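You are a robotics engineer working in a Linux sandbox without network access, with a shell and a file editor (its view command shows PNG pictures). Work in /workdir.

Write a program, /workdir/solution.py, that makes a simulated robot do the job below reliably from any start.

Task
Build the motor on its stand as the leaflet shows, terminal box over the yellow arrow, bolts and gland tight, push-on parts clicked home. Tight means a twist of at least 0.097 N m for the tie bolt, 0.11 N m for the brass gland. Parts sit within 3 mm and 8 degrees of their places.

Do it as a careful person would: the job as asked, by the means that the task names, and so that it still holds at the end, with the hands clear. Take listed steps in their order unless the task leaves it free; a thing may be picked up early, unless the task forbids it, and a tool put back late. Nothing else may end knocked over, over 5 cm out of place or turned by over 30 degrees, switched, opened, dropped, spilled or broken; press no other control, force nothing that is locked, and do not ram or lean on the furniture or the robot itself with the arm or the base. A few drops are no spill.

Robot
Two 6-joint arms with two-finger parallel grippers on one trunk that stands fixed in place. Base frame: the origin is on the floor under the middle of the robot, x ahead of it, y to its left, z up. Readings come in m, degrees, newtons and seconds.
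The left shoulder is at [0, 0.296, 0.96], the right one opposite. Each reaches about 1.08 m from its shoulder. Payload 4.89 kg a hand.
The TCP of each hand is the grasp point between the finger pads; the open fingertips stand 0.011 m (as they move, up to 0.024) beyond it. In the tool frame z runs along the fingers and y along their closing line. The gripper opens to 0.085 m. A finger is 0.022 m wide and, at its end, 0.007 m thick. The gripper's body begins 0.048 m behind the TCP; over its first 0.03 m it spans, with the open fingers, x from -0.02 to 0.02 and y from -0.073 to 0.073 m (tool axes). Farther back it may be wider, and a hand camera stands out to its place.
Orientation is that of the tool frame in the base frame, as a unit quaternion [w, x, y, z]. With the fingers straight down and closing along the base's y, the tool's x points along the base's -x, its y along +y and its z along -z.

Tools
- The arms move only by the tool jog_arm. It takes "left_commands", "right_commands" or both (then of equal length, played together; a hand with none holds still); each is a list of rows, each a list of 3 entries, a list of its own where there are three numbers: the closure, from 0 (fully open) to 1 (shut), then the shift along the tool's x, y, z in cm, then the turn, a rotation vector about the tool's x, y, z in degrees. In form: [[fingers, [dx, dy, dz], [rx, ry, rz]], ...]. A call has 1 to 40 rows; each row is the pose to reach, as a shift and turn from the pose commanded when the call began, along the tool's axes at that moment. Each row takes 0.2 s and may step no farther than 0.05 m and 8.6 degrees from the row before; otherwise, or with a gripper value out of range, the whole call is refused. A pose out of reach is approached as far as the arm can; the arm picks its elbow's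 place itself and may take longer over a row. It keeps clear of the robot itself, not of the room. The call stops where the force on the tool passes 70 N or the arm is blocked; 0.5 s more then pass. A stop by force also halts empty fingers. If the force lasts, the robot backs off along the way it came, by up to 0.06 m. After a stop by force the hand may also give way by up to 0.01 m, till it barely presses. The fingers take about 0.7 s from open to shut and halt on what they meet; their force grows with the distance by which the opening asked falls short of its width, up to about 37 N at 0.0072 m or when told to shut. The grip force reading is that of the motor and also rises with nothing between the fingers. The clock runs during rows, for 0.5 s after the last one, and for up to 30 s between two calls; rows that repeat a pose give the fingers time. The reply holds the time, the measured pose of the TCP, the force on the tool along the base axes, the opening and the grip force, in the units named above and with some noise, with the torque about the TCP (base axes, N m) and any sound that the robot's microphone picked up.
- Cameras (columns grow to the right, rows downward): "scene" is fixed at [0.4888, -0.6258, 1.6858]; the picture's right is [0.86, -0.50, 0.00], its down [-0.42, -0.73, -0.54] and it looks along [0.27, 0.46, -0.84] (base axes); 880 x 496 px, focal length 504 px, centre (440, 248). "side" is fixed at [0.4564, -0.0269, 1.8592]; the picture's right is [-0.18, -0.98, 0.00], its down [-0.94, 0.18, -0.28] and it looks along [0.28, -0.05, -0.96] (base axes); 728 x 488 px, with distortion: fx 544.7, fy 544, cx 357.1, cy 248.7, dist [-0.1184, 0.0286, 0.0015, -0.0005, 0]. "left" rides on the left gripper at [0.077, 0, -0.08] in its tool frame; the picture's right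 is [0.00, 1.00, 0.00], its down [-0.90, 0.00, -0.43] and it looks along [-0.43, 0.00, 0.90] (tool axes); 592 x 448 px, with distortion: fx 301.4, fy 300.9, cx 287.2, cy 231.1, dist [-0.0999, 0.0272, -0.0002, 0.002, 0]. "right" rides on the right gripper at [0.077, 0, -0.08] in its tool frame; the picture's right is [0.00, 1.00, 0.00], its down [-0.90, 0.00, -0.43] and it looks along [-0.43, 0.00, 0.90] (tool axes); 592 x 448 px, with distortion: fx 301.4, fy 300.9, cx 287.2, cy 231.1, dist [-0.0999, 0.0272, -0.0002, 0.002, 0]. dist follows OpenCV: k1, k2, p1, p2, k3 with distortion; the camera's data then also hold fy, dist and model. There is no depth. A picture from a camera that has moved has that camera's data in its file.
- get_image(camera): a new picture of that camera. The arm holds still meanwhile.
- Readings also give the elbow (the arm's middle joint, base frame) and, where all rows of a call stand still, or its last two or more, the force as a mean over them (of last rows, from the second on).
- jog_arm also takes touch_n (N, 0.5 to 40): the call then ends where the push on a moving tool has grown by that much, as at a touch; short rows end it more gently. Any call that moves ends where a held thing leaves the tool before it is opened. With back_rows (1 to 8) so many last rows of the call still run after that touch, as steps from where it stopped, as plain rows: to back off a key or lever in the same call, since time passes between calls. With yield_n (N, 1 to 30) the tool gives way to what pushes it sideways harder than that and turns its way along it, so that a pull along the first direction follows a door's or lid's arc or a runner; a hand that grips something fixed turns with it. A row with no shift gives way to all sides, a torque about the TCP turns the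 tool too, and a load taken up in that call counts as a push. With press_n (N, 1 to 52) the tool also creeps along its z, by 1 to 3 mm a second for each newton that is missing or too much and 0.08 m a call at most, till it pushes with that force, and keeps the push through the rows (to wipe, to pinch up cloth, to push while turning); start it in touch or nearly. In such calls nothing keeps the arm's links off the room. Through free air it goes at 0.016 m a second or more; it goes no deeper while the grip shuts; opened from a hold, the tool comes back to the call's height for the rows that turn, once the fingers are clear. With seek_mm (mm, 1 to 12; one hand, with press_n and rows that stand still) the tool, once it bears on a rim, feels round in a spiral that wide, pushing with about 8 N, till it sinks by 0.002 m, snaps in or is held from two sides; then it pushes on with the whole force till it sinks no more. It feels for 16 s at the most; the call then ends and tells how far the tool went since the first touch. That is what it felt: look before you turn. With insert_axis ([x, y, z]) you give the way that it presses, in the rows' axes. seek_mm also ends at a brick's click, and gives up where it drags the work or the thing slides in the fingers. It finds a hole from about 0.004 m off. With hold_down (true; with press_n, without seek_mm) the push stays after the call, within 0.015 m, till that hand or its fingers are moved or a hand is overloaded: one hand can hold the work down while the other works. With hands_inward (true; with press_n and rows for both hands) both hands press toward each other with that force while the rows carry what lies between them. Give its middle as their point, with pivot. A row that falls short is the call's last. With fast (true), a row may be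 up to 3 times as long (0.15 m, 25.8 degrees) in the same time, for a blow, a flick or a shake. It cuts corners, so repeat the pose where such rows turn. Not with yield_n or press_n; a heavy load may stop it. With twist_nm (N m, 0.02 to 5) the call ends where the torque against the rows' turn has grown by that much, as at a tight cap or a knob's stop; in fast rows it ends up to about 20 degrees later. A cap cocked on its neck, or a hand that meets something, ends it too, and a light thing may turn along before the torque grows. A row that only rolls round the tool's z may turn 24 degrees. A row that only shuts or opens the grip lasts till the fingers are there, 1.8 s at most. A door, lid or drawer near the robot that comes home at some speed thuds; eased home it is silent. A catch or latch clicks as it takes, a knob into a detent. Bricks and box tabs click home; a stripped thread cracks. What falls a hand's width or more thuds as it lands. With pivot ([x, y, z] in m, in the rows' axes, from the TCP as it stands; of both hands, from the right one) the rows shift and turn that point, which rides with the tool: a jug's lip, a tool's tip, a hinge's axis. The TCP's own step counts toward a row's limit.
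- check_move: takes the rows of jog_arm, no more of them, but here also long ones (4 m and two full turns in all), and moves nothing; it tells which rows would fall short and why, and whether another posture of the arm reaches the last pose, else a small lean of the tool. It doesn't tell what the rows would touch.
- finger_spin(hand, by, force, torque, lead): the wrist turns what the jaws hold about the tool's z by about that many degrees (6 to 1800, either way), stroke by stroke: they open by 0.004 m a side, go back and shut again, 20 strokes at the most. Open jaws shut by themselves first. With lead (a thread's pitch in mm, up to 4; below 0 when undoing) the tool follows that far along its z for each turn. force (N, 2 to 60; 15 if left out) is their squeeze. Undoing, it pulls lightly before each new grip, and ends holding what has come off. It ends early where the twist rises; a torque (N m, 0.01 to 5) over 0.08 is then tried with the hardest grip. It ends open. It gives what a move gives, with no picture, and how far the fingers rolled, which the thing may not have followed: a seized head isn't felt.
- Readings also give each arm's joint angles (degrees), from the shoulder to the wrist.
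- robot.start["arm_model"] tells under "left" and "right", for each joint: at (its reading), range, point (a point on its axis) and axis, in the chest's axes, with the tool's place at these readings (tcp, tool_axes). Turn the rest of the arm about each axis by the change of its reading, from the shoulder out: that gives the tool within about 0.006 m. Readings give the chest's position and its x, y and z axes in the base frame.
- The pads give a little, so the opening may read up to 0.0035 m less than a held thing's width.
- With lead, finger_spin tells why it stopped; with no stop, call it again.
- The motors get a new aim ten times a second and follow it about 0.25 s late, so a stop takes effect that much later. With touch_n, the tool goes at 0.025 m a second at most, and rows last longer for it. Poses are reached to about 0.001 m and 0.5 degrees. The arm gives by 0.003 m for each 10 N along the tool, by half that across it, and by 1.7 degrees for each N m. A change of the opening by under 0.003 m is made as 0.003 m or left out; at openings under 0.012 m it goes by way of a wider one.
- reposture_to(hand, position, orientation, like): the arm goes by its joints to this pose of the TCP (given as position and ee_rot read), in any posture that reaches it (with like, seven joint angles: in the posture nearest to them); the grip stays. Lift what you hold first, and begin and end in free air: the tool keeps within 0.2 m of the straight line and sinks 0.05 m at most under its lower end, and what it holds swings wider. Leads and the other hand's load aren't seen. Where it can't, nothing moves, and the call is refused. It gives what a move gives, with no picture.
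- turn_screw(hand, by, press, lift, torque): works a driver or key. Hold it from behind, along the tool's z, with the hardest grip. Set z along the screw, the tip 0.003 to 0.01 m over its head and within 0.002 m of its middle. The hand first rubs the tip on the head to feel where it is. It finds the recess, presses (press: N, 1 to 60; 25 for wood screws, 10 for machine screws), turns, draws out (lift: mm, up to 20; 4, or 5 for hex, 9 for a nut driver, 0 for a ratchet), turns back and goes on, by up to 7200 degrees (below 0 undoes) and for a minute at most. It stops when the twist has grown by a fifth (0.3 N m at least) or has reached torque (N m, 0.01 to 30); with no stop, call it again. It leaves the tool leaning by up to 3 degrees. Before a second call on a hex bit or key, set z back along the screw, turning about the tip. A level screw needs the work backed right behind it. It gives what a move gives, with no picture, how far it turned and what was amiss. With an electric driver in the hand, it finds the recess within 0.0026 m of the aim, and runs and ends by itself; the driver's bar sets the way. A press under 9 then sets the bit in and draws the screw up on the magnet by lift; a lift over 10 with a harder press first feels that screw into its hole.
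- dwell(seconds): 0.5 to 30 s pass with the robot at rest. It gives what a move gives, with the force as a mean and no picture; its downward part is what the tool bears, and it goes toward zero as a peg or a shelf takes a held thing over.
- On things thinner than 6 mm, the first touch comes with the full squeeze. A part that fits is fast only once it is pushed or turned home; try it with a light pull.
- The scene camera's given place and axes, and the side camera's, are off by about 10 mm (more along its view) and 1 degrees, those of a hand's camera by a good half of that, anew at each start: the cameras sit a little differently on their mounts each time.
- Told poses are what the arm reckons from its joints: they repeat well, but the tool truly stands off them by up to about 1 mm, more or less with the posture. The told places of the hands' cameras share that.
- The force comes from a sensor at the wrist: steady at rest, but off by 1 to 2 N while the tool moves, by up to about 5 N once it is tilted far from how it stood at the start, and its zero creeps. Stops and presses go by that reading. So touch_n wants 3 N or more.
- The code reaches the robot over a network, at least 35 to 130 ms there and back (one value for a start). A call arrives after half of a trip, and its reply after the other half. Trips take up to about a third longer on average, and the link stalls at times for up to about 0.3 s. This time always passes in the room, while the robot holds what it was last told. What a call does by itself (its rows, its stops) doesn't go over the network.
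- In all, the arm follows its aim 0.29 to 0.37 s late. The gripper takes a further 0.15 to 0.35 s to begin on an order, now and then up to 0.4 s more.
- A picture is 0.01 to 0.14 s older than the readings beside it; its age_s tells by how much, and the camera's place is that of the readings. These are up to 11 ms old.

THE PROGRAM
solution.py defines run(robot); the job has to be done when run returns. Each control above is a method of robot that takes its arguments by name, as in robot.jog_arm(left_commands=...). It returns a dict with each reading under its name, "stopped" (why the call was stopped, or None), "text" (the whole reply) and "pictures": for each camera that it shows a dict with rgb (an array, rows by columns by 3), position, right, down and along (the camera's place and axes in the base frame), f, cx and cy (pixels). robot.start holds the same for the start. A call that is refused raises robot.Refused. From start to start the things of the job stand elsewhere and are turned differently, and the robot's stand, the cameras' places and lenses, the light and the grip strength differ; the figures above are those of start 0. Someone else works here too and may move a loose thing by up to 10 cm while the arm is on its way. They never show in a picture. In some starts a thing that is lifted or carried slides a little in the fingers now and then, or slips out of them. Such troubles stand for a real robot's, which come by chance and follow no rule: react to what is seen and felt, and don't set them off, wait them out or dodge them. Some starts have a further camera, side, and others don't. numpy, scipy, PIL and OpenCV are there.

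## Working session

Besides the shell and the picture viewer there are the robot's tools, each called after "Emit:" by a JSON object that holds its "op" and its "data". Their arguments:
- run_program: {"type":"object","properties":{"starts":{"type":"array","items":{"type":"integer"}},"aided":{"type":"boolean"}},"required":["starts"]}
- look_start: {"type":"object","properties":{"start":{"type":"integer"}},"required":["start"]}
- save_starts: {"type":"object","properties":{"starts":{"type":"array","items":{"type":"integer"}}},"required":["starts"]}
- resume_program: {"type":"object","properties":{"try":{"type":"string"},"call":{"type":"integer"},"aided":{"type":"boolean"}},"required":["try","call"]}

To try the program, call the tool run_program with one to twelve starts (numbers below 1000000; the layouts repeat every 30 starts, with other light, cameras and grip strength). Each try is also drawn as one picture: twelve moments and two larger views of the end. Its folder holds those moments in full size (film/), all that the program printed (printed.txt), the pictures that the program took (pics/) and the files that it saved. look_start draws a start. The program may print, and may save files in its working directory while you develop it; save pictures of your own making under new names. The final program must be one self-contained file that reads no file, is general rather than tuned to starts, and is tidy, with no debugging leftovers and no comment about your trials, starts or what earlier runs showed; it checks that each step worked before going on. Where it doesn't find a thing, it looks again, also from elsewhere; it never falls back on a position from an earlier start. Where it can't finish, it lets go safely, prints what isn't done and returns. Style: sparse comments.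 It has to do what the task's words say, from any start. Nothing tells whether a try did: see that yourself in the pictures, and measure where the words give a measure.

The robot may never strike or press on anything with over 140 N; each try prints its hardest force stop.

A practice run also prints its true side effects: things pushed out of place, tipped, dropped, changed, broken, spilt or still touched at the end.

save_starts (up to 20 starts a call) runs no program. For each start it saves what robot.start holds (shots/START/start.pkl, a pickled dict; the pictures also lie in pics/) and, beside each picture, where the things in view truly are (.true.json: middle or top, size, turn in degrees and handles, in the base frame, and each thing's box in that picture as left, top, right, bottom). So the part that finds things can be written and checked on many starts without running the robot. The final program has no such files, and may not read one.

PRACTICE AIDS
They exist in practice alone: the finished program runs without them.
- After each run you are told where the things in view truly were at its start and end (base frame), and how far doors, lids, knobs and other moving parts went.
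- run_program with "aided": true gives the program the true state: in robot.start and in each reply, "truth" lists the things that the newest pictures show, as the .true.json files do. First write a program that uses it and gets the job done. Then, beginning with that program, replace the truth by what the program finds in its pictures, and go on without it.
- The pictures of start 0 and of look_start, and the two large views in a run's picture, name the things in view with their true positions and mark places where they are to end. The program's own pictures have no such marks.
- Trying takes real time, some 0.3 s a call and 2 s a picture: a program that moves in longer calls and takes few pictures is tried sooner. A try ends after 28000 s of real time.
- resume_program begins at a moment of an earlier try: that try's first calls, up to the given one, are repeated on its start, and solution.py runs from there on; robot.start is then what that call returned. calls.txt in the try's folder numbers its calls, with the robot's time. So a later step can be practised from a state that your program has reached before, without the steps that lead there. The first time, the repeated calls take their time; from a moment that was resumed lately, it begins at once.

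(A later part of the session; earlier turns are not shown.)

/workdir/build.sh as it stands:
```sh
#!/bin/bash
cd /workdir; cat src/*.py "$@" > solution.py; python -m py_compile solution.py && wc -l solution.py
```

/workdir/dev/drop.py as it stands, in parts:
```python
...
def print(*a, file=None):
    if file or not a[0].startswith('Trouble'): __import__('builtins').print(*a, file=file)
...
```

```bash
cd /workdir && cat src/75_carry.py src/80_job.py; cat dev/log.py; ls runs/035_start1033 runs/035_start1038
```

```text
# ---------------------------------------------------------------- carrying things

RELAY_COST, LOOK_COST = 8, 3


def fingertips_at(point, yaw, lean, opening=0):
    """The tool pose that puts the fingertips' lowest edge on the point."""
    rotation = turn(Z, yaw) @ turn(Y, lean) @ DOWN
    return frame(point - rotation @ (-7 * MM * np.sign(lean), 0, tip_depth(opening)), rotation)


class Carrier(Bench):
    def free_places(self, thing, relief):
        """Level spots with room all round and off the stand: a good one for both arms, and one for each."""
        flat = np.abs(relief.bare[::2, ::2] - self.support) < 2 * MM
        flat &= self.outline & (norm(GRID - self.things['stand'].pose[:2, 3]) > 0.135)
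        room = cv2.distanceTransform(flat.astype(np.uint8), cv2.DIST_L2, 5) * CELL
        even = cv2.dilate(self.support, disc(1)) == cv2.erode(self.support, disc(1))
        size = np.ptp(thing.shape.points, axis=0).max() / 2
        room[cv2.distanceTransform(even.astype(np.uint8), cv2.DIST_L2, 5) * CELL < size + 8 * MM] = -9
        merit = np.minimum(room, size + 0.045) - 0.04 * norm(GRID - thing.middle[:2])
        far = [np.maximum(norm(GRID - hand.shoulder[:2]) - 0.8, 0) for hand in self.hands]
        places = []
        for cost in (np.maximum(*far), *far):
            cell = np.unravel_index(np.argmax(merit - 0.3 * cost), merit.shape)
            if room[cell] > size + 5 * MM and all(norm(GRID[cell] - other) > 0.04 for other in places):
                places.append(GRID[cell])
        return places

    def rests(self, thing, relief, holds=None):
        """Stops where the thing may be put down between two carries."""
        stops, tray = [], self.things['tray']
        stop = functools.partial(Stop, thing.kind, relief=relief, hands=self.hands, cost=RELAY_COST, holds=holds)
        places = self.free_places(thing, relief)
        for rest in RESTS.get(thing.kind, (UP,)):
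            upright = abs(rest[2, 2]) > 0.9
            if upright and thing.kind == 'rotor':
                stops.append(stop(tray.pose @ frame(np.r_[HOLDER, 10] * MM), guide=tray, depth=45 * MM))
                continue
            turns = range(0, max(PERIODS.get(thing.kind, 0), 1), 30) if upright else range(0, 360, 45)
            stops += [stop(resting(thing.shape, turn(Z, a) @ rest, place, self.support))
                      for place in places for a in turns]
        return stops

    def pickup(self, thing, relief):
        light = thing.kind in ('gland', 'block', 'lid') or thing.kind in RESTS and abs(thing.pose[2, 2]) < 0.5
        return Stop(thing.kind, thing.pose, relief, self.hands, skews=(-18, 18) if light else (), tried=thing.tried)

    def plan(self, thing, goals, *without):
        """The cost of getting the thing to a goal, whether one carry does it, and the first carry."""
        relief = self.relief(thing, *without)
        start, ends = self.pickup(thing, relief), goals(relief)
        start.costs += [[LOOK_COST * (thing.seen_by not in (None, hand.name))] for hand in self.hands]
        cost, index, hold, stop = first_move(start, ends, [])
        if cost > 1.5 * RELAY_COST:
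            cost, index, hold, stop = first_move(start, ends, self.rests(thing, relief))
        return cost, stop in ends, self.hands[index], start.way(index, hold), stop, stop.way(index, hold)

    def move(self, thing, goals, may_clear=True):
        """Carries the thing to one of the goals, putting it down on the way for another grip if need be."""
        for _ in range(14):
            if thing.lost:
                self.recover(thing)
            cost, direct, hand, (pose, tool, width, gap), stop, (end, _, _, end_gap) = self.plan(thing, goals)
            note('plan', thing.name, hand.name, cost, 'lean', round(angle(tool[:3, 2], -Z)), 'width', round(width / MM), gap / MM, end_gap / MM, 'direct' if direct else 'relay', end[:3, 3] / MM)
            if cost == np.inf:
                self.make_room(thing, goals, may_clear)
            elif thing.seen_by != hand.name:
                self.inspect(thing, hand, tool, width + 2 * gap)
            else:
                thing.pose = pose
                self.take(thing, hand, tool, width, gap)
                self.deliver(hand, stop, end, width + 2 * end_gap)
                if direct:
                    return hand
        raise Trouble(f'the {thing.name} could not be got to its place')

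    def make_room(self, thing, goals, may_clear):
        """Moves away the neighbour that keeps the hand from taking or placing the thing, or else drags it free."""
        spots = np.array([thing.middle, self.things['stand'].middle])[:, :2]
        for other in self.known(thing) if may_clear else ():
            near = norm(spots - other.middle[:2]).min() < 0.17
            if other.loose and near and self.plan(thing, goals, other)[0] < np.inf:
                return self.set_aside(other)
        thing.lost, relief = True, self.relief(thing)
        cost, *how = min(self.drags(thing, relief), key=first, default=[np.inf])
        if cost == np.inf:
            raise Trouble(f'there is no way to move the {thing.name}')
        self.drag(thing, *how)

    def drags(self, thing, relief):
        """Ways to draw a thing that no grasp fits toward a place where one does: cost, hand, tool pose and shift."""
        def pickup_cost(by):
            pose = lowered(thing.shape, shifted(thing.pose, by), self.support)
            return min(Stop(thing.kind, pose, relief, self.hands).costs.min(), 150 + by[0] / MM)

        body = carry(thing.pose, thing.shape.points)
        tall = np.ptp(body[:, 2]) > 1.2 * np.ptp(body[:, :2], axis=0).max()
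        if tall or self.pickup(thing, relief).costs.min() < np.inf:
            return
        top = body[body[:, 2] > body[:, 2].max() - 1 * MM].mean(0)
        for length, direction in itertools.product((25 * MM, 45 * MM, 70 * MM), range(0, 360, 30)):
            by = np.r_[polar(length, direction), 0]
            swept = body + np.linspace(0.2, 1, 9)[:, None, None] * by
            blocked = (relief.bare[cell_of(swept, FINE, relief.bare.shape)] > swept[..., 2] + 2 * MM).any()
            if blocked or not self.outline[cell_of(swept)].all():
                continue
            leans, yaws = np.indices((6, 12)).reshape(2, -1) * [[-9], [30]]
            tools = np.array([fingertips_at(top + 3 * MM * unit(by), *way) for way in zip(yaws, leans)])
            paths = [np.array([shifted(tool, share * by) for tool in tools]) for share in (0, 0.5, 1)]
            crowding = np.max([relief.crowding(path, 0) for path in paths], 0) + (leans / 16) ** 2
            costs = crowding + np.max([[hand.strain(path, relief, 0.03) for path in paths] for hand in self.hands], 1)
            if costs.min() < np.inf:
                index, way = np.unravel_index(costs.argmin(), costs.shape)
                yield costs.min() + pickup_cost(by) + length / (10 * MM), self.hands[index], tools[way], by

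    def drag(self, thing, hand, tool, by):
        note('drag', thing.name, hand.name, by / MM, 'lean', angle(tool[:3, 2], -Z))
        if self.touch(hand, tool, 0):
            hand.press(4, by=by)
        hand.rise(0.03)
        thing.pose = shifted(thing.pose, by)

    def touch(self, hand, tool, opening):
        """Brings the fingertips down to about that pose. Returns whether they met something."""
        above = shifted(tool, 0.018 * Z)
        self.travel(hand, above, opening)
        hand.settle(above)
        return hand.feel(shifted(tool, -9 * MM * Z), 5, 1.5 * MM)

    def set_aside(self, thing, to_come=()):
        def elsewhere(relief):
            return self.rests(thing, Relief(relief.bare, [(thing.shape, thing.pose), *to_come]))

        self.move(thing, elsewhere, may_clear=False)

    def take(self, thing, hand, tool, width, gap):
        """Grips the thing and lifts it."""
        above = shifted(tool, 0.03 * Z)
        self.travel(hand, above, width + 2 * gap)
        hand.settle(above, gap / 5)
        thing.seen_by = None
        thing.tried.append(tool)
        tip = carry(tool, tip_depth(width) * Z)
        low = tip[2] - self.support[cell_of(tip)] < 3.2 * MM and angle(tool[:3, 2], -Z) < 17
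        blocked = hand.feel(shifted(tool, -1 * MM * low * Z), 7, 3 * MM) and apart(hand.pose, tool)[0] > 2.5 * MM
        if not blocked:
            hand.set_fingers(0)
            if thing.kind == 'seal' and width / 2 < hand.opening < width - 3 * MM:
                # With no pin in it the rubber squashes, so it is held lightly.
                hand.set_fingers(width + 2 * gap)
                hand.set_fingers(width - 1 * MM)
        excess = 1.2 * MM if thing.kind in ('block', 'lid') else 3.5 * MM
        if blocked or not width - 4.5 * MM < hand.opening < width + excess:
            hand.set_fingers(width + 2 * gap)
            hand.rise(0.04)
            raise Trouble(f'the fingers did not close on the {thing.name}')
        for each in self.hands:
            each.clicked = False
        grip = inverse(hand.pose) @ thing.pose
        grip[1, 3] -= carry(grip, carry(inverse(thing.pose), tool[:3, 3]))[1]
        hand.load, hand.grip, hand.width = thing, grip, hand.opening
        sunk = self.relief().depth(carry(thing.pose, thing.shape.points)) if thing.kind in ('bolt', 'rotor') else 0
        hand.rise(max(sunk, 0) + 0.025)
        self.check_grip(hand)

    def check_grip(self, hand, view=None):
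        """Finds how the load sits in the fingers now. It is trouble if it has turned in them."""
        view, thing = view or hand.look(), hand.load
        rating, pose = held_pose(thing.kind, view, self.scenery())
        turned_by = apart(pose, view.tool @ hand.grip)[1]
        note('grip', thing, pose, rating, 'turned', turned_by, (pose - view.tool @ hand.grip)[:3, 3] / MM, views=[view])
        hand.grip = inverse(view.tool) @ pose
        if turned_by > 12 or rating < 0.3:
            raise Trouble(f'the {thing.name} sits badly in the fingers')

    def deliver(self, hand, stop, pose, opening):
        if stop.guide:
            self.insert(hand, pose, stop.guide, stop.depth)
            self.let_go(hand, opening)
        else:
            self.travel(hand, shifted(pose @ inverse(hand.grip), 0.025 * Z))
            self.check_grip(hand)
            self.put_down(hand, pose, opening)

    def put_down(self, hand, pose, opening):
        thing, tool = hand.load, pose @ inverse(hand.grip)
        if not hand.jog(leg(hand.pose, shifted(tool, 5 * MM * Z), 5 * MM), touch_n=6):
            hand.feel(shifted(tool, -12 * MM * Z), 3, 0.8 * MM)
        self.let_go(hand, opening)
        thing.pose = lowered(thing.shape, tidied(thing.kind, thing.pose, self.support), self.support)

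    def let_go(self, hand, opening):
        hand.give_up_load()
        hand.set_fingers(opening)
        hand.rise(0.03)

    def unload(self, hand):
        """Puts the load down on a free spot, as nearly level as the grip allows."""
        thing, index = hand.load, self.hands.index(hand)
        thing.pose, relief = hand.pose @ hand.grip, self.relief()
        holds = [np.array([value]) for value in (inverse(hand.grip), hand.width, 6 * MM, 0)]
        stops = [stop for stop in self.rests(thing, relief, holds) if stop.costs[index, 0] < np.inf and not stop.guide]
        if stops:
            pose = min(stops, key=lambda stop: stop.costs[index, 0]).way(index, 0)[0]
        else:
            place = min(self.free_places(thing, relief), key=lambda place: norm(place - hand.shoulder[:2]))
            pose = resting(thing.shape, thing.pose[:3, :3], place, self.support)
        self.travel(hand, shifted(pose @ inverse(hand.grip), 0.04 * Z))
        self.put_down(hand, pose, hand.width + 12 * MM)

    def aim(self, hand, pose, guide, height):
        """Brings the load that high over its place and sights both. Returns the place as it is seen."""
        tool = shifted(pose @ inverse(hand.grip), height * Z)
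        ahead = unit(np.cross(tool[:3, 1], -Z))
        self.travel(hand, hand.within_reach(shifted(tool, 0.01 * Z - 0.07 * ahead)), land=False)
        views = [hand.look()]
        self.travel(hand, tool)
        views.append(hand.look())
        self.check_grip(hand, views[1])
        spread = (1.5, 1.5, 1, 0, 0, 0.7 * (guide.kind in PERIODS))
        seen = fit(guide.shape, guide.pose, views, spread, self.scenery(guide))[0]
        seen[2, 3] = guide.pose[2, 3]
        note('guide', guide, seen, (seen - guide.pose)[:3, 3] / MM, views=views)
        return seen @ inverse(guide.pose) @ pose

    def insert(self, hand, pose, guide, depth):
        """Lowers the load into or over the guide, down to the pose. A lightly held one is only brought to the mouth."""
        firm = hand.closure == 1
        for _ in range(3):
            place = self.aim(hand, pose, guide, depth + 0.025)
            hand.settle(shifted(place @ inverse(hand.grip), (depth + (7 if firm else 0.5) * MM) * Z))
            if not firm or self.sink(hand, pose[2, 3]):
                return
            hand.rise(pose[2, 3] + depth + 0.02 - hand.foot)
        hand.load.tried.append(pose @ inverse(hand.grip))
        raise Trouble(f'the {hand.load.name} does not go in')

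    def sink(self, hand, floor):
        """Presses the load down, feeling for the hole wherever it stops short. Returns whether it got to the floor."""
        hand.feel(shifted(hand.pose, (floor - hand.foot - 1 * MM) * Z), 6, 2 * MM)
        note('felt', (hand.foot - floor) / MM)
        seeks = 0
        while (left := hand.foot - floor) > 1.5 * MM and seeks < 3:
            hand.press(7, int(min(left / MM, 78) / 2.5) + 6)
            note('pressed', (hand.foot - floor) / MM)
            if hand.foot - floor > max(left - 2 * MM, 1.5 * MM):
                self.check_grip(hand)
                if hand.foot - floor > 1.5 * MM:
                    hand.press(14, 5, seek_mm=3 + seeks)
                    note('sought', (hand.foot - floor) / MM)
                    seeks += 1
        return hand.foot - floor < 2.4 * MM


# ---------------------------------------------------------------- the job

# The parts in the leaflet's order: what each goes into or over, its place on the stand,
# and the heights of its foot (mm) where it starts to go in and where it comes to rest.
Step = collections.namedtuple('Step', 'name guide at mouth rest')
AXIS = (0, 0)
STEPS = (
    Step('flange', 'stand', AXIS, 42, 35), Step('bearing', 'flange', AXIS, 55, 47.6),
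    Step('stator', 'flange', AXIS, 52, 43), Step('rotor', 'stator', AXIS, 76, 12.6),
    Step('second bearing', 'rotor', AXIS, 188, 122.6), Step('washer', 'rotor', AXIS, 188, 132.6),
    Step('shield', 'rotor', AXIS, 188, 118),
    *(Step(name, 'shield', EARS[k], 130, 51) for name, k in zip(BOLTS, (0, 2, 1, 3))),
    Step('capacitor', 'stator', CUP, 77, 51), Step('block', 'stator', BOX, 91, 69),
    Step('gland', 'stator', BOSS, 92, 92), Step('lid', 'stator', BOX, 103, 87),
    Step('seal', 'rotor', AXIS, 188, 144), Step('fan', 'rotor', AXIS, 188, 153),
< truncated lines 273-308 >
...STANDING:
                relief = self.relief(thing)
                now, later = (self.pickup(thing, r).costs.min() for r in (relief, Relief(relief.bare, motor[:count])))
                in_the_way = footprint[cell_of(carry(thing.pose, thing.shape.points), FINE, footprint.shape)].any()
                if later > now + RELAY_COST or count and in_the_way:
                    self.set_aside(thing, motor[:count])

    def install(self, step):
        thing = self.things[step.name]

        def goals(relief):
            heights = [step.rest] + [step.rest + up for up in (2, 4.5, 7, 10) if step.rest + up < step.mouth - 2]
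            return [Stop(thing.kind, self.place_of(step, height), relief, self.hands, 0.7 * (height - step.rest),
                         self.things[step.guide], (step.mouth - height) * MM, tried=thing.tried) for height in heights]

        if norm(thing.pose[:2, 3] - self.place_of(step, 0)[:2, 3]) > 0.02 or not self.seated(step):
            thing.loose = True
            if not self.seated(step, self.move(thing, goals)):
                raise Trouble(f'the {thing.name} is not in its place')
        if thing.kind in SCREWS:
            self.tighten(thing, SCREWS[thing.kind])
        if thing.name in PUSH_FITS:
            self.push_home(thing)

    def seated(self, step, hand=None):
        """Looks whether the part is down in its place, from all sides if it seems not to be, and notes where it is."""
        thing, place = self.things[step.name], self.place_of(step, step.rest)
        rotation = hand.pose[:3, :3] if hand else turn(Y, -10) @ DOWN
        hand = hand or self.nearest_hand(place[:3, 3])
        top = carry(place, thing.shape.points[:, 2].max() * Z)
        expected = min(alike(thing.kind, place), key=lambda way: apart(way, thing.pose)[1])
        lowest = (SCREWS[thing.kind].seat / MM - step.rest if thing.kind in SCREWS else 0) - 3.5
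        views, thing.seen_by = [], None
        for shots in ([(rotation, 0.175, 38), (rotation, 0.16, 3)], [(side, 0.175, 22) for side in SIDES]):
            views += [self.look_at(hand, top, *shot) for shot in shots]
            rating, pose = pose_on_axis(thing.kind, expected, (step.mouth - step.rest) * MM, views, self.scenery(thing))
            offset = centre_of(thing.kind, pose) - centre_of(thing.kind, expected)
            note('seated', thing, pose, rating, offset / MM, views=views)
            thing.lost = rating < thing.least_rating
            in_place = norm(offset[:2]) <= 4 * MM and lowest < offset[2] / MM < 3 and angle(pose[:3, 2], Z) <= 5
            thing.loose = thing.lost or not in_place
            if not thing.loose:
                height = place[2, 3] + (min(offset[2], 0) if thing.kind in SCREWS else 0)
                thing.pose = frame((*(place[:2, 3] + offset[:2] / 2), height), turn(Z, heading(pose[:3, 0])))
                return True
        if not thing.lost:
            thing.pose = pose
        return False

    def fingertips_on(self, thing, opening):
        """Sets fingertips lightly on top of the thing. Returns the hand and the felt height of the thing's foot."""
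        holds = fingertip_holds(thing.kind, opening)
        stop = Stop(thing.kind, shifted(thing.pose, 2 * MM * Z), self.relief(thing), self.hands, holds=holds)
        if stop.costs.min() == np.inf:
            raise Trouble(f'the top of the {thing.name} is out of reach')
        index, hold = np.unravel_index(stop.costs.argmin(), stop.costs.shape)
        hand, (pose, tool, _, _) = self.hands[index], stop.way(index, hold)
        if not self.touch(hand, tool, opening):
            hand.rise(0.03)
            raise Trouble(f'the fingertips did not meet the {thing.name}')
        return hand, (hand.pose @ inverse(tool) @ pose)[2, 3]

    def push_home(self, thing):
        """Pushes on the part till its click is heard. If none comes, the part is taken off again."""
        pusher, _ = self.fingertips_on(thing, PUSH_FITS[thing.name])
        note('touch', thing.name, (_ - BENCH) / MM)
        for force in PUSHES:
            pusher.press(force, 8)
            note('push', force, 0, pusher.clicked)
            if home := any(hand.clicked for hand in self.hands):
                break
        pusher.press(3, 6)
        pusher.rise(0.03)
        pusher.set_fingers(0.06)
        if not home:
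            thing.loose = True
            self.set_aside(thing)
            raise Trouble(f'the {thing.name} did not click home')

    def turning_pose(self, thing, screw):
        """The hand and the pose from which it can best swing a stroke round the screw: upright, if it reaches so."""
        head, relief, options = np.r_[thing.pose[:2, 3], BENCH + screw.seat + screw.grip], self.relief(thing), []
        for lean, yaw in itertools.product((0, 4, 7, 10, 13, 16), range(0, 360, 15)):
            rotation = turn(Z, yaw) @ turn(Y, -lean) @ DOWN
            tool = frame(head + 0.1 * MM * lean * Z - rotation[:, 2] * tip_depth(screw.flats), rotation)
            stroke = np.array([swung(tool, Z, -a, head) for a in range(0, STROKE + 1, 15)])
            cost = np.minimum(relief.crowding(stroke, screw.flats + 9 * MM), 20).mean() + lean + 30 * (lean > 0)
            options += [(cost + hand.strain(stroke, relief, 0.02).max(), hand, tool) for hand in self.hands
                        if np.abs(np.diff(hand.posture(stroke)[1])).max() < 90]
        cost, hand, tool = min(options, key=first)
        note('spin', thing.name, hand.name, cost, 'lean', angle(tool[:3, 2], -Z), 'roll', hand.posture(tool)[1])
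        if cost == np.inf:
            raise Trouble(f'the {thing.name} is out of reach')
        return hand, tool

    def tighten(self, thing, screw):
        hand, tool = self.turning_pose(thing, screw)
        to_go = thing.pose[2, 3] - BENCH - screw.seat
        start = shifted(tool, to_go * Z)
        self.travel(hand, shifted(start, 0.02 * Z), screw.flats + 12 * MM)
        hand.settle(shifted(start, 0.02 * Z))
        if hand.feel(start, 5, 3 * MM) and apart(hand.pose, start)[0] > 2.5 * MM:
            hand.rise(0.025)
            raise Trouble(f'the fingers did not get round the {thing.name}')
        if angle(tool[:3, 2], -Z) < 1 and to_go > 1.5 * MM:
            hand.spin(to_go / MM / screw.pitch + 1, screw.pitch)
            hand.set_fingers(screw.flats + 9 * MM)
            to_go = 0
        for strokes in range(int((to_go / MM / screw.pitch + 3) * 360 / STROKE)):
            start = shifted(tool, max(to_go - strokes * screw.pitch * MM * STROKE / 360, 0) * Z)
            hand.jog(route(hand.arc(hand.pose, start)) + [start])
            if tight := hand.wrench(start, thing.pose[:3, 3], screw.flats):
                break
        hand.rise(0.025)
        thing.pose[2, 3] = BENCH + screw.seat
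        hand, foot = self.fingertips_on(thing, 0)
        note('screwed', tight, (foot - BENCH) / MM)
        hand.rise(0.025)
        if not tight or abs(foot - thing.pose[2, 3]) > 2.2 * MM:
            raise Trouble(f'the {thing.name} is not tight')

    def free_hands(self):
        for hand in self.hands:
            if hand.load:
                self.unload(hand)

    def persist(self, action, *arguments):
        """Tries an action again after trouble, with empty hands."""
        for _ in range(TRIES):
            try:
                self.free_hands()
                return action(*arguments)
            except (Trouble, ValueError, cv2.error) as trouble:
                print(f'Trouble: {trouble}.')
                note('TROUBLE', str(trouble), '' if isinstance(trouble, Trouble) else __import__('traceback').format_exc())
                reason = str(trouble)
        raise Trouble(reason)

    def withdraw(self):
        for hand in self.hands:
            self.persist(self.park, hand)


def run(robot):
    builder, to_do = Builder(robot), list(STEPS)
    try:
        builder.persist(builder.survey)
        while to_do:
            if builder.things['stator'].loose:
                builder.persist(builder.clear_stand)
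            builder.persist(builder.install, to_do[0])
            to_do.pop(0)
            note('DONE', len(STEPS) - len(to_do))
        print('The motor is built.')
    except Trouble as trouble:
        print(f'Stopped, as {trouble}. Not done: {", ".join(step.name for step in to_do)}.')
    try:
        builder.withdraw()
    except Trouble as trouble:
        print(f'The hands are not clear, as {trouble}.')


# ---- development aids
import pickle, os, time, sys
np.set_printoptions(precision=1, suppress=True, linewidth=200)
KINDS={'motor flange':'flange','stator frame':'stator','rear shield':'shield','small rotor':'rotor','sealed bearing':'bearing','preload washer':'washer','shaft seal':'seal','motor capacitor':'capacitor','terminal block':'block','tie bolt':'bolt','brass gland':'gland','terminal box lid':'lid'}
class Spy:
    def __init__(self, robot, calls=0):
        global SPY; SPY = self
        self.__dict__.update(robot=robot, calls=calls, images=0, truth=[], log=open('log.txt', 'w', buffering=1), start=robot.start, Refused=robot.Refused)
    def __getattr__(self, name):
        f = getattr(self.robot, name)
        def call(**k):
            try: r = f(**k)
            except self.Refused as e:
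                print('   # REFUSED', name, e, file=self.log); raise
            self.calls += 1
            if r.get('truth') is not None: self.truth = r['truth']
            if name == 'get_image':
                self.images += 1
                print(self.calls, 'image', k['camera'], self.images, file=self.log)
            else:
                h = k.get('hand') or ('right' if 'right_commands' in k else 'left')
                opts = {a: (np.round(b, 2).tolist() if isinstance(b, list) else b) for a, b in k.items() if 'commands' not in a}
                rows = k.get(h + '_commands')
                extra = [l for l in r['text'].split('\n') if not l.startswith(('t:', 'left_', 'right_', 'chest', 'truth', 'stopped')) and 'joints allow' not in l]
                print(self.calls, f"{r['t']:.0f}s", name, h[0], len(rows) if rows else '', opts or '', 'p', np.array(r[h + '_position']) * 1000, 'F', np.array(r[h + '_force']),
                      f"o {r[h + '_opening'] * 1000:.1f} g {r[h + '_grip_force']:.0f}", (r['stopped'] or '').replace('the force on the tool changed by as much as was asked; the commanded pose now lies on the row\'s line, as far along as the tool got', 'touch').replace('stopped in ', ''), ' | '.join(extra)[:400], file=self.log)
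            return r
        return call
    def note(self, *a): print('   #', *a, file=self.log)
def centre(kind, pose):
    return carry(pose, np.array([-0.019, -0.022, 0.04]) if kind == 'stator' else SHAPES[kind].middle)
def versus(spy, kind, pose):
    T = [t for t in spy.truth if KINDS.get(t['name']) == kind]
    if not T: return 'no truth'
    c = centre(kind, pose); t = min(T, key=lambda t: norm(t['centre'] - c))
    return f"est-true {(c - t['centre']) / MM} tilt {angle(pose[:3, 2], Z):.1f}/{t['tilt']} yaw {heading(pose[:3, 0]):.1f}/{t['yaw']} true {np.array(t['centre']) * 1000} {np.array(t['foot_top_z']) * 1000 - 725}"
def save(spy, bench):
    def plain(v):
        if isinstance(v, Thing): return ('thing', v.name)
        if isinstance(v, Hand): return ('hand', v.name)
        return v
    d = {'calls': spy.calls, 'bench': {k: v for k, v in bench.__dict__.items() if k not in ('hands', 'things')},
         'hands': [{k: plain(v) if k != 'reading' else {a: c for a, c in v.items() if a not in ('pictures', 'truth')} for k, v in h.__dict__.items() if k not in ('robot', 'colours') and not callable(v)} for h in bench.hands],
         'things': {n: {k: plain(v) for k, v in t.__dict__.items() if k != 'shape'} for n, t in bench.things.items()}}
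    big = {k: d['bench'].pop(k) for k in list(d['bench']) if isinstance(d['bench'][k], np.ndarray) and d['bench'][k].size > 1000}
    if 'big' not in spy.__dict__:
        spy.big = os.path.abspath('big.npz'); np.savez_compressed(spy.big, **big, **{h.name: h.colours for h in bench.hands})
    d['big'] = spy.big
    pickle.dump(d, open(f'state{spy.calls}.pkl', 'wb'))
    spy.note('saved', spy.calls)
def load(robot, path, cls=None):
    d = pickle.load(open(path, 'rb')); spy = Spy(robot, d['calls']) if robot else None; big = dict(np.load(d['big']))
    if spy: spy.big = d['big']
    bench = object.__new__(cls or Bench); bench.__dict__.update(d['bench']); bench.things = {}; bench.hands = []
    for n, t in d['things'].items():
        bench.things[n] = o = object.__new__(Thing); o.__dict__.update(t); o.shape = SHAPES[o.kind]
    for h in d['hands']:
        o = object.__new__(Hand); o.__dict__.update(h); o.robot = spy; o.colours = big.pop(o.name); bench.hands.append(o)
    for o in bench.hands + list(bench.things.values()):
        for k, v in o.__dict__.items():
            if isinstance(v, tuple) and len(v) == 2 and isinstance(v[0], str) and v[0] == 'thing': o.__dict__[k] = bench.things[v[1]]
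    bench.__dict__.update(big)
    return spy, bench
SPY = BUILDER = None
def note(*a, views=None):
    if SPY is None: return
    a = list(a)
    if views is not None:
        record = dict(tag=a[0], name=a[1].name, kind=a[1].kind, pose=a[2], before=a[1].pose, rest=a[3:], truth=SPY.truth, call=SPY.calls,
                      things={t.name: t.pose for t in BUILDER.known(a[1])}, grips={h.name: h.grip for h in BUILDER.hands if h.load},
                      views=[dict(number=v.number, hand=v.hand.name, mount=v.hand.mount, tool=v.tool, opening=v.opening, held=[p for _, p in v.held]) for v in views])
        with open('records.pkl', 'ab') as f: pickle.dump(record, f)
        a.append('pics ' + ','.join(str(v.number) for v in views[-3:]))
    if len(a) > 2 and isinstance(a[1], Thing):
        a = [a[0], a[1].name, *a[3:], versus(SPY, a[1].kind, a[2]) if a[2] is not None else 'NONE']
    SPY.note(*[round(float(v), 2) if isinstance(v, (float, np.floating)) else v.name if isinstance(v, Thing) else v for v in a])
    if a[0] == 'DONE': save(SPY, BUILDER)
real_look, real_init, real_run = Hand.look, Bench.__init__, run
def look(self):
    view = real_look(self); view.number = SPY.images
    return view
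def init(self, robot):
    global BUILDER; BUILDER = self; real_init(self, robot)
Hand.look, Bench.__init__ = look, init
RESUME = None
def run(robot):
    global STEPS
    cv2.setNumThreads(1)
    t = time.time()
    if RESUME:
        path, done = RESUME
        spy, old = load(robot, path, Builder)
        Builder.survey = lambda self: self.__dict__.update(old.__dict__)
        Hand.__init__ = lambda *a: None
        STEPS = STEPS[done:]
    else:
        spy = Spy(robot)
    try:
        real_run(spy)
    finally:
        spy.note('cpu', round(time.process_time()), 'real', round(time.time() - t), 'rss', __import__('resource').getrusage(0).ru_maxrss // 1024)
runs/035_start1033:
calls.txt
film
film.png
pics
printed.txt
solution.py

runs/035_start1038:
calls.txt
film
film.png
pics
printed.txt
solution.py
```

```bash
cd /workdir && sed -n 12,58p src/80_job.py; ./build.sh dev/log.py; head -30 runs/035_start1033/calls.txt; sed -n 70,130p runs/035_start1033/calls.txt | cut -c1-200
```

```text
    Step('second bearing', 'rotor', AXIS, 188, 122.6), Step('washer', 'rotor', AXIS, 188, 132.6),
    Step('shield', 'rotor', AXIS, 188, 118),
    *(Step(name, 'shield', EARS[k], 130, 51) for name, k in zip(BOLTS, (0, 2, 1, 3))),
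    Step('capacitor', 'stator', CUP, 77, 51), Step('block', 'stator', BOX, 91, 69),
    Step('gland', 'stator', BOSS, 92, 92), Step('lid', 'stator', BOX, 103, 87),
    Step('seal', 'rotor', AXIS, 188, 144), Step('fan', 'rotor', AXIS, 188, 153),
    Step('collar', 'rotor', AXIS, 188, 180), Step('cowl', 'rotor', AXIS, 190, 127),
)
# The height of the foot when tight, the pitch, how high the fingertips stand on the screw, and its width across flats.
Screw = collections.namedtuple('Screw', 'seat pitch grip flats')
SCREWS = {'bolt': Screw(45 * MM, 1.0, 92 * MM, 13 * MM), 'gland': Screw(87 * MM, 1.5, 16 * MM, 20 * MM)}
# The opening of the fingers for the push: those that push along the shaft stand astride it.
PUSH_FITS = {'lid': 0, 'fan': 14 * MM, 'collar': 13 * MM, 'cowl': 0}
PUSHES = (34, 46)
TRIES = 8


def fingertip_holds(kind, opening):
    """Tool poses with the fingertips on the middle of the part's top, in the form of grasps."""
    top = SHAPES[kind].points[:, 2].max() * Z
    tools = [fingertips_at(top, yaw, lean, opening)
             for yaw in range(0, PERIODS.get(kind, 30), 30) for lean in (0, 8, -8, 16, -16, 24, -24)]
    return [np.array(tools), *np.tile([[opening], [0], [0]], len(tools))]


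class Builder(Carrier):
    def place_of(self, step, height):
        """The part's pose with its foot at that height (mm), lined up with its guide."""
        guide, stand = self.things[step.guide], self.things['stand']
        keyed = guide if guide.kind in PERIODS else self.things['stator']
        yaw = heading(stand.pose[:3, 0])
        yaw += wrapped(heading(keyed.pose[:3, 0]) - yaw, 90)
        return frame((*guide.pose[:2, 3], BENCH), turn(Z, yaw)) @ frame(np.r_[step.at, height] * MM)

    def clear_stand(self):
        """Sets aside what stands where the motor will be, or could not be picked up from beside it."""
        stand = self.things['stand'].pose
        motor = [(self.things[step.name].shape, stand @ frame(np.r_[step.at, step.rest] * MM)) for step in STEPS]
        footprint = Relief(0 * self.ground, motor[:3]).levels[-1] > BENCH
        for count, step in enumerate(STEPS):
            thing = self.things[step.name]
            if thing in self.known() and thing.loose and step.name in FREE_STANDING:
                relief = self.relief(thing)
                now, later = (self.pickup(thing, r).costs.min() for r in (relief, Relief(relief.bare, motor[:count])))
                in_the_way = footprint[cell_of(carry(thing.pose, thing.shape.points), FINE, footprint.shape)].any()
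                if later > now + RELAY_COST or count and in_the_way:
                    self.set_aside(thing, motor[:count])
2126 solution.py
1 3.2 s jog_arm
2 6.6 s jog_arm
3 6.7 s get_image
4 10.2 s jog_arm
5 10.3 s get_image
6 13.4 s jog_arm
7 13.5 s get_image
8 17.3 s jog_arm
9 17.4 s get_image
10 20.9 s jog_arm
11 21.0 s get_image
12 24.0 s jog_arm
13 24.1 s get_image
14 28.6 s jog_arm
15 30.9 s jog_arm
16 34.5 s jog_arm
17 34.6 s get_image
18 38.3 s jog_arm
19 38.4 s get_image
20 41.5 s jog_arm
21 41.5 s get_image
22 45.4 s jog_arm
23 45.5 s get_image
24 48.9 s jog_arm
25 49.0 s get_image
26 52.1 s jog_arm
27 52.2 s get_image
28 86.5 s jog_arm
29 88.9 s jog_arm
30 92.9 s jog_arm
70 172.2 s get_image
71 174.2 s jog_arm
72 174.3 s get_image
73 178.2 s jog_arm
74 180.8 s jog_arm
75 183.3 s jog_arm
76 185.9 s jog_arm
77 188.4 s jog_arm
78 190.2 s jog_arm
79 191.3 s jog_arm
80 193.3 s jog_arm
81 195.1 s jog_arm
82 195.2 s get_image
83 197.4 s jog_arm
84 197.5 s get_image
85 202.3 s jog_arm
86 202.4 s get_image
87 207.1 s jog_arm
88 208.3 s jog_arm
89 208.3 s get_image
90 213.0 s jog_arm
91 214.1 s jog_arm
92 214.2 s get_image
93 219.2 s jog_arm
94 220.3 s jog_arm
95 220.4 s get_image
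96 222.5 s jog_arm
97 222.6 s get_image
98 227.9 s jog_arm
99 227.9 s get_image
100 232.6 s jog_arm
101 233.8 s jog_arm
102 233.8 s get_image
103 238.5 s jog_arm
104 239.7 s jog_arm
105 239.7 s get_image
106 250.2 s jog_arm
107 251.3 s jog_arm
108 251.4 s get_image
109 253.4 s jog_arm
110 253.5 s get_image
111 258.4 s jog_arm
112 259.5 s jog_arm
113 259.6 s get_image
114 264.3 s jog_arm
115 265.4 s jog_arm
116 265.5 s get_image
117 270.2 s jog_arm
118 271.4 s jog_arm
119 271.5 s get_image
120 281.9 s jog_arm
121 283.0 s jog_arm
122 283.1 s get_image
123 285.1 s jog_arm
124 285.2 s get_image
125 290.5 s jog_arm
126 290.6 s get_image
127 295.5 s jog_arm
128 296.6 s jog_arm
129 296.7 s get_image
130 301.4 s jog_arm
```

```bash
cd /workdir && cat > dev/short.py <<'EOF'


class Enough(BaseException): pass
STOP_AFTER, MAX_TROUBLES = 3, 3
_note, _troubles = note, []
def note(*a, **k):
    _note(*a, **k)
    if a[0] == 'TROUBLE': _troubles.append(1)
    if a[0] == 'DONE' and a[1] >= STOP_AFTER or len(_troubles) >= MAX_TROUBLES: raise Enough
_run = run
def run(robot):
    try: _run(robot)
    except Enough: print('enough')
EOF
cat build.sh; ./build.sh dev/log.py dev/short.py; tail -5 solution.py
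```

```text
#!/bin/bash
cd /workdir; cat src/*.py "$@" > solution.py; python -m py_compile solution.py && wc -l solution.py
2139 solution.py
    if a[0] == 'DONE' and a[1] >= STOP_AFTER or len(_troubles) >= MAX_TROUBLES: raise Enough
_run = run
def run(robot):
    try: _run(robot)
    except Enough: print('enough')
```

Emit:
{"op": "run_program", "data": {"starts": [1033,1038], "aided": true}}

```text
start 1033: the program ran to its end; ended at 239 s after 108 calls; force stops 0; side effects: none; picture: runs/036_start1033/film.png
truly, at the start (base frame, m): motor flange middle [0.701, 0.248, 0.735], turned 109.0 degrees; stator frame middle [0.926, 0.235, 0.765], turned 120.0 degrees; rear shield middle [0.693, 0.462, 0.738], turned 76.0 degrees; small rotor middle [0.702, -0.278, 0.757], turned -93.0 degrees; sealed bearing middle [0.658, -0.057, 0.752], turned -91.0 degrees; sealed bearing middle [0.657, -0.117, 0.752], turned -91.0 degrees; preload washer middle [0.656, -0.177, 0.749], turned -91.0 degrees; shaft seal middle [0.656, -0.232, 0.751], turned -91.0 degrees; motor capacitor middle [0.766, -0.228, 0.763], turned -66.0 degrees; terminal block middle [0.917, -0.063, 0.742], turned -155.0 degrees; tie bolt middle [0.842, -0.14, 0.784], turned -91.0 degrees; tie bolt middle [0.841, -0.188, 0.784], turned -91.0 degrees; tie bolt middle [0.841, -0.236, 0.784], turned -91.0 degrees; tie bolt middle [0.84, -0.284, 0.784], turned -91.0 degrees; brass gland middle [0.723, -0.124, 0.745], turned 30.0 degrees; terminal box lid middle [1.08, -0.241, 0.736], turned -64.0 degrees
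truly, at the end (base frame, m): motor flange middle [0.82, 0.1, 0.77], turned 90.0 degrees; stator frame middle [0.798, 0.119, 0.808], turned -91.0 degrees; rear shield middle [0.693, 0.462, 0.738], turned 76.0 degrees; small rotor middle [0.704, -0.253, 0.757], turned -93.0 degrees; sealed bearing middle [0.82, 0.1, 0.778], turned -75.0 degrees; sealed bearing middle [0.657, -0.117, 0.752], turned -91.0 degrees; preload washer middle [0.656, -0.177, 0.749], turned -91.0 degrees; shaft seal middle [0.656, -0.232, 0.751], turned -91.0 degrees; motor capacitor middle [0.766, -0.228, 0.763], turned -66.0 degrees; terminal block middle [0.917, -0.063, 0.742], turned -155.0 degrees; tie bolt middle [0.842, -0.14, 0.784], turned -91.0 degrees; tie bolt middle [0.841, -0.188, 0.784], turned -91.0 degrees; tie bolt middle [0.841, -0.236, 0.784], turned -91.0 degrees; tie bolt middle [0.84, -0.284, 0.784], turned -91.0 degrees; brass gland middle [0.723, -0.124, 0.745], turned 30.0 degrees; terminal box lid middle [1.08, -0.241, 0.736], turned -64.0 degrees
enough

start 1038: the program ran to its end; ended at 840 s after 233 calls; force stops 0; side effects: fm flange is still touched; picture: runs/036_start1038/film.png
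truly, at the start (base frame, m): motor flange middle [0.963, 0.207, 0.735], turned 140.0 degrees; stator frame middle [0.847, 0.471, 0.765], turned 90.0 degrees; rear shield middle [0.684, 0.585, 0.738], turned -127.0 degrees; small rotor middle [0.834, -0.269, 0.813], turned -165.0 degrees; sealed bearing middle [0.685, 0.04, 0.752], turned -90.0 degrees; sealed bearing middle [0.685, -0.02, 0.752], turned -90.0 degrees; preload washer middle [0.685, -0.08, 0.749], turned -90.0 degrees; shaft seal middle [0.685, -0.135, 0.751], turned -90.0 degrees; motor capacitor middle [0.65, -0.249, 0.753], turned -20.0 degrees; terminal block middle [0.647, 0.259, 0.742], turned -131.0 degrees; tie bolt middle [0.87, -0.04, 0.784], turned -90.0 degrees; tie bolt middle [0.87, -0.088, 0.784], turned -90.0 degrees; tie bolt middle [0.87, -0.136, 0.784], turned -90.0 degrees; tie bolt middle [0.87, -0.184, 0.784], turned -90.0 degrees; brass gland middle [0.647, 0.1, 0.735], turned -61.0 degrees; terminal box lid middle [0.756, -0.236, 0.743], turned 109.0 degrees
truly, at the end (base frame, m): motor flange middle [0.812, 0.196, 0.795], turned 131.0 degrees; stator frame middle [0.847, 0.471, 0.765], turned 90.0 degrees; rear shield middle [0.684, 0.585, 0.738], turned -127.0 degrees; small rotor middle [0.834, -0.269, 0.813], turned -165.0 degrees; sealed bearing middle [0.685, 0.04, 0.752], turned -90.0 degrees; sealed bearing middle [0.685, -0.02, 0.752], turned -90.0 degrees; preload washer middle [0.685, -0.08, 0.749], turned -90.0 degrees; shaft seal middle [0.685, -0.135, 0.751], turned -90.0 degrees; motor capacitor middle [0.65, -0.249, 0.753], turned -20.0 degrees; terminal block middle [0.647, 0.259, 0.742], turned -131.0 degrees; tie bolt middle [0.87, -0.04, 0.784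], turned -90.0 degrees; tie bolt middle [0.87, -0.088, 0.784], turned -90.0 degrees; tie bolt middle [0.87, -0.136, 0.784], turned -90.0 degrees; tie bolt middle [0.87, -0.184, 0.784], turned -90.0 degrees; brass gland middle [0.647, 0.1, 0.735], turned -61.0 degrees; terminal box lid middle [0.756, -0.236, 0.743], turned 109.0 degrees
Trouble: the flange does not go in.
Trouble: the flange does not go in.
Trouble: the flange does not go in.
enough
```

```bash
cd /workdir && sed -n 26,125p runs/036_start1038/log.txt | cut -c1-330
```

```text
26 50s jog_arm r 11  p [ 931.  -400.3 1029.9] F [-0.3  0.2 -0.1] o 85.2 g 0  
27 image right 12
   # search tray 1.15 pics 10,11,12 no truth
   # search stand 1.18 pics 10,11,12 no truth
   # search flange 1.06 pics 10,11,12 est-true [-0.   0.3 -0. ] tilt 0.0/0 yaw 93.1/140.0 true [963. 207. 735.] [ 0. 20.]
   # search cowl 1.21 pics 10,11,12 no truth
   # search stator 1.09 pics 10,11,12 est-true [ 0.3  0.3 -0. ] tilt 0.0/0 yaw 90.5/90.0 true [847. 471. 765.] [ 0. 80.]
   # search shield 1.16 pics 10,11,12 est-true [ 0.  -0.3 -0.3] tilt 0.0/0 yaw 52.8/-127.0 true [684. 585. 738.] [ 0. 26.]
   # search fan 1.2 pics 10,11,12 no truth
   # search block 1.19 pics 10,11,12 est-true [-0.1 -0.2  0.5] tilt 0.5/0 yaw 49.7/-131.0 true [647. 259. 742.] [ 0. 34.]
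   # search lid 1.1 pics 10,11,12 est-true [ 0.4  0.8 -1.2] tilt 17.2/17 yaw 109.5/109.0 true [ 756. -236.  743.] [ 0. 37.]
   # search gland 1.04 pics 10,11,12 est-true [-0.1 -0.  -0.3] tilt 90.0/90 yaw -61.7/-61.0 true [647. 100. 735.] [ 0. 20.]
   # search capacitor 1.12 pics 10,11,12 est-true [ 0.4  0.3 -0.7] tilt 0.2/0 yaw 0.0/-20.0 true [ 650. -249.  753.] [ 0. 56.]
   # search rotor 0.98 pics 10,11,12 est-true [ 0.1  0.5 -0.4] tilt 0.2/0 yaw 0.2/-165.0 true [ 834. -269.  813.] [  0. 175.]
   # plan flange left 0.84 lean 8 width 42 8.0 8.0 direct [820.3 200.2 760. ]
28 85s jog_arm r 18  p [ 574.  -561.6 1030.2] F [-0.7  0.3  0. ] o 85.2 g 0  
29 87s jog_arm r 8  p [ 450.5 -619.7 1031.2] F [-0.3  0.1  0.2] o 85.2 g 0  
30 92s jog_arm l 21  p [974.2 209.5 885. ] F [-0.1 -0.6  0. ] o 57.3 g 0  
31 image left 13
32 94s jog_arm l 5  p [938.5 218.1 828.7] F [ 0.5 -0.2  0.4] o 57.3 g 0  
33 image left 14
   # confirm flange 1.17 pics 13,14 est-true [ 0.3 -0.2  0. ] tilt 0.0/0 yaw 97.7/140.0 true [963. 207. 735.] [ 0. 20.]
   # tidied flange est-true [ 0.3 -0.2  0. ] tilt 0.0/0 yaw 97.7/140.0 true [963. 207. 735.] [ 0. 20.]
   # plan flange left 0.85 lean 8 width 42 8.0 8.0 direct [820.3 200.2 760. ]
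34 96s jog_arm l 5  p [960.6 207.2 788.3] F [ 0.4 -0.1  0. ] o 57.3 g 0  
35 99s jog_arm l 9  p [961.6 207.3 789.2] F [ 0.3 -0.5  0.3] o 57.3 g 0  
36 102s jog_arm l 14 {'touch_n': 7} p [960.6 207.3 758.4] F [ 0.1 -0.2  0.7] o 57.3 g 0  
37 105s jog_arm l 1  p [960.5 207.4 758.3] F [0.1 0.5 0.5] o 42.0 g 34  
38 106s jog_arm l 2  p [960.5 207.4 758.3] F [ 0.5  0.9 -0.2] o 42.0 g 34  
39 108s jog_arm l 6  p [960.4 207.4 783.3] F [ 0.1 -0.3 -3.1] o 42.0 g 33  
40 image left 15
   # held 0.91 0.86 0.81 0.66 0.09 0.24 0.32 0.58 0.57 0.31 0.10 -0.06
   # grip flange 0.91 turned 0.42 [ 0.4 -0.  -0.5] pics 15 est-true [ 0.6  0.  -0.5] tilt 0.3/0 yaw 7.9/140.0 true [963. 207. 760.] [25. 45.]
41 110s jog_arm l 6  p [884.6 182.4 835.6] F [ 0.6 -0.4 -3.3] o 42.0 g 33  
42 image left 16
43 112s jog_arm l 5  p [817.1 200.5 826.1] F [ 0.5 -0.1 -2.9] o 42.0 g 34  
44 image left 17
   # held 0.90 0.83 0.73 0.64 0.09 0.10 0.27 0.54 0.55 0.19 0.23 0.12
   # grip flange 0.9 turned 0.21 [ 0.1 -0.1 -0.1] pics 17 est-true [ 1.2 -0.2 -0.9] tilt 0.2/1 yaw 0.1/132.0 true [819. 200. 803.] [67. 88.]
   # guide stand [ 0.1 -0.4  0. ] pics 16,17 no truth
45 115s jog_arm l 9  p [817.7 200.8 807.7] F [ 0.2 -0.2 -2.7] o 42.0 g 34  
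46 118s jog_arm l 9  p [817.4 200.7 808. ] F [ 0.6 -0.3 -2.6] o 42.0 g 33  
47 120s jog_arm l 11 {'touch_n': 6} p [817.5 200.8 800.4] F [ 0.7  0.3 -1.9] o 42.0 g 34 row 9 (left hand): touch 
   # felt 6.43
48 122s jog_arm l 8 {'press_n': 7, 'insert_axis': [0.13, 0.0, 0.99]} p [817.5 200.8 800.3] F [2.4 0.  3.2] o 42.0 g 34  
   # pressed 6.35
49 image left 18
   # held 0.91 0.83 0.76 0.67 0.17 0.22 0.27 0.36 0.55 0.31 0.09 0.08
   # grip flange 0.91 turned 0.37 [-0.1  0.   0.1] pics 18 est-true [ 0.7  0.  -0.6] tilt 0.6/0 yaw 0.9/133.0 true [820. 200. 777.] [42. 62.]
50 140s jog_arm l 5 {'press_n': 14, 'insert_axis': [0.14, -0.0, 0.99], 'seek_mm': 3} p [817.2 203.5 798.8] F [-1.4 -1.6  6.3] o 41.7 g 33  the left tool went since the first touch: [-0.0002, 0.0031, -0.0017]
   # sought 4.89
51 142s jog_arm l 7 {'press_n': 7, 'insert_axis': [0.13, -0.0, 0.99]} p [817.3 203.6 798.7] F [ 0.7 -1.2  3.9] o 41.7 g 33  
   # pressed 4.78
52 image left 19
   # held 0.86 0.82 0.75 0.67 0.16 0.20 0.26 0.34 0.56 0.27 0.03 0.27
   # grip flange 0.86 turned 0.62 [-0.1  0.   1.5] pics 19 est-true [ 1.2 -0.1 -0.7] tilt 0.7/0 yaw 1.1/129.0 true [819. 203. 777.] [42. 62.]
53 159s jog_arm l 5 {'press_n': 14, 'insert_axis': [0.13, 0.0, 0.99], 'seek_mm': 4} p [816.7 203.1 798.5] F [-0.3 -2.1  5.9] o 41.7 g 32  the left tool went since the first touch: [-0.0006, -0.0005, -0.0003]
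   # sought 6.13
54 161s jog_arm l 8 {'press_n': 7, 'insert_axis': [0.13, 0.0, 0.99]} p [816.5 203.3 798.3] F [ 0.  -0.3  3.9] o 41.7 g 33  
   # pressed 5.92
55 image left 20
   # held 0.91 0.84 0.77 0.67 0.16 0.16 0.29 0.35 0.39 0.25 0.00 0.24
   # grip flange 0.91 turned 0.57 [-0.   0.   0.3] pics 20 est-true [ 0.3 -0.3 -0.8] tilt 0.8/0 yaw 1.7/129.0 true [819. 203. 777.] [42. 62.]
56 179s jog_arm l 5 {'press_n': 14, 'insert_axis': [0.13, -0.0, 0.99], 'seek_mm': 5} p [813.9 198.  798.3] F [ 2.1 -0.7  4.6] o 41.7 g 33  the left tool went since the first touch: [-0.0025, -0.0051, -0.0001]
   # sought 6.23
57 180s jog_arm l 5  p [813.1 198.4 816.3] F [ 0.3 -0.7 -3.3] o 41.7 g 32  
58 182s jog_arm l 5  p [884.8 180.7 834.1] F [ 0.2 -0.4 -2.7] o 41.7 g 33  
59 image left 21
60 184s jog_arm l 5  p [818.4 200.7 824.6] F [ 0.7 -0.5 -2.8] o 41.7 g 33  
61 image left 22
   # held 0.89 0.85 0.76 0.64 0.13 0.17 0.28 0.54 0.35 0.30 0.21 0.15
   # grip flange 0.89 turned 0.4 [ 0.1 -0.  -0.1] pics 22 est-true [ 0.9  0.2 -0.6] tilt 0.2/1 yaw 0.3/128.0 true [820. 200. 803.] [67. 89.]
   # guide stand [-0.1 -0.2  0. ] pics 21,22 no truth
62 187s jog_arm l 9  p [817.6 200.8 806.2] F [ 0.5 -0.2 -3.2] o 41.7 g 33  
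63 190s jog_arm l 11 {'touch_n': 6} p [817.9 200.8 798.5] F [ 0.6 -0.9 -1.4] o 41.7 g 33 row 9 (left hand): touch 
   # felt 6.33
64 192s jog_arm l 8 {'press_n': 7, 'insert_axis': [0.12, -0.01, 0.99]} p [818.2 200.8 798.3] F [-1.  -0.6  5. ] o 41.7 g 33  
   # pressed 6.14
65 image left 23
   # held 0.89 0.82 0.75 0.64 0.19 0.19 0.27 0.36 0.54 0.12 0.16 0.30
   # grip flange 0.89 turned 1.35 [ 0.1 -0.1  0. ] pics 23 est-true [ 1.   0.2 -0.8] tilt 1.0/0 yaw 1.4/127.0 true [820. 200. 777.] [41. 63.]
66 209s jog_arm l 5 {'press_n': 14, 'insert_axis': [0.12, -0.0, 0.99], 'seek_mm': 3} p [815.5 200.8 798.2] F [-0.8 -2.2  5.4] o 41.7 g 33  the left tool went since the first touch: [-0.0025, -0.0003, -0.0002]
   # sought 6.05
67 212s jog_arm l 8 {'press_n': 7, 'insert_axis': [0.12, -0.01, 0.99]} p [815.3 201.3 798.2] F [-0.9 -0.5  4. ] o 41.7 g 33  
   # pressed 6.05
68 image left 24
   # held 0.89 0.84 0.75 0.64 0.17 0.21 0.29 0.36 0.54 0.26 0.09 0.27
   # grip flange 0.89 turned 0.4 [-0.1 -0.   0.1] pics 24 est-true [ 1.   0.7 -0.9] tilt 0.7/0 yaw 1.4/127.0 true [817. 200. 777.] [42. 62.]
69 229s jog_arm l 5 {'press_n': 14, 'insert_axis': [0.12, -0.0, 0.99], 'seek_mm': 4} p [815.1 200.4 798.2] F [1.  1.  4.6] o 41.7 g 33  the left tool went since the first touch: [-0.0003, -0.0009, 0.0]
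   # sought 6.14
70 231s jog_arm l 8 {'press_n': 7, 'insert_axis': [0.12, -0.01, 0.99]} p [815.  200.  798.2] F [-0.8 -0.4  5. ] o 41.7 g 33  
   # pressed 6.14
71 image left 25
   # held 0.88 0.83 0.75 0.64 0.14 0.20 0.28 0.32 0.53 0.22 0.08 0.23
   # grip flange 0.88 turned 0.14 [ 0. -0.  0.] pics 25 est-true [ 0.8  0.4 -0.8] tilt 1.0/1 yaw 1.8/127.0 true [817. 199. 777.] [41. 63.]
72 249s jog_arm l 5 {'press_n': 14, 'insert_axis': [0.13, -0.0, 0.99], 'seek_mm': 5} p [812.7 194.8 798.2] F [ 2.8 -1.2  3.9] o 41.7 g 33  the left tool went since the first touch: [-0.0023, -0.0051, -0.0001]
   # sought 6.2
73 250s jog_arm l 5  p [811.1 194.2 815.4] F [ 0.7 -0.6 -3.7] o 41.7 g 33  
74 252s jog_arm l 5  p [883.8 178.1 833.6] F [ 0.  -0.4 -3. ] o 41.7 g 33  
75 image left 26
```

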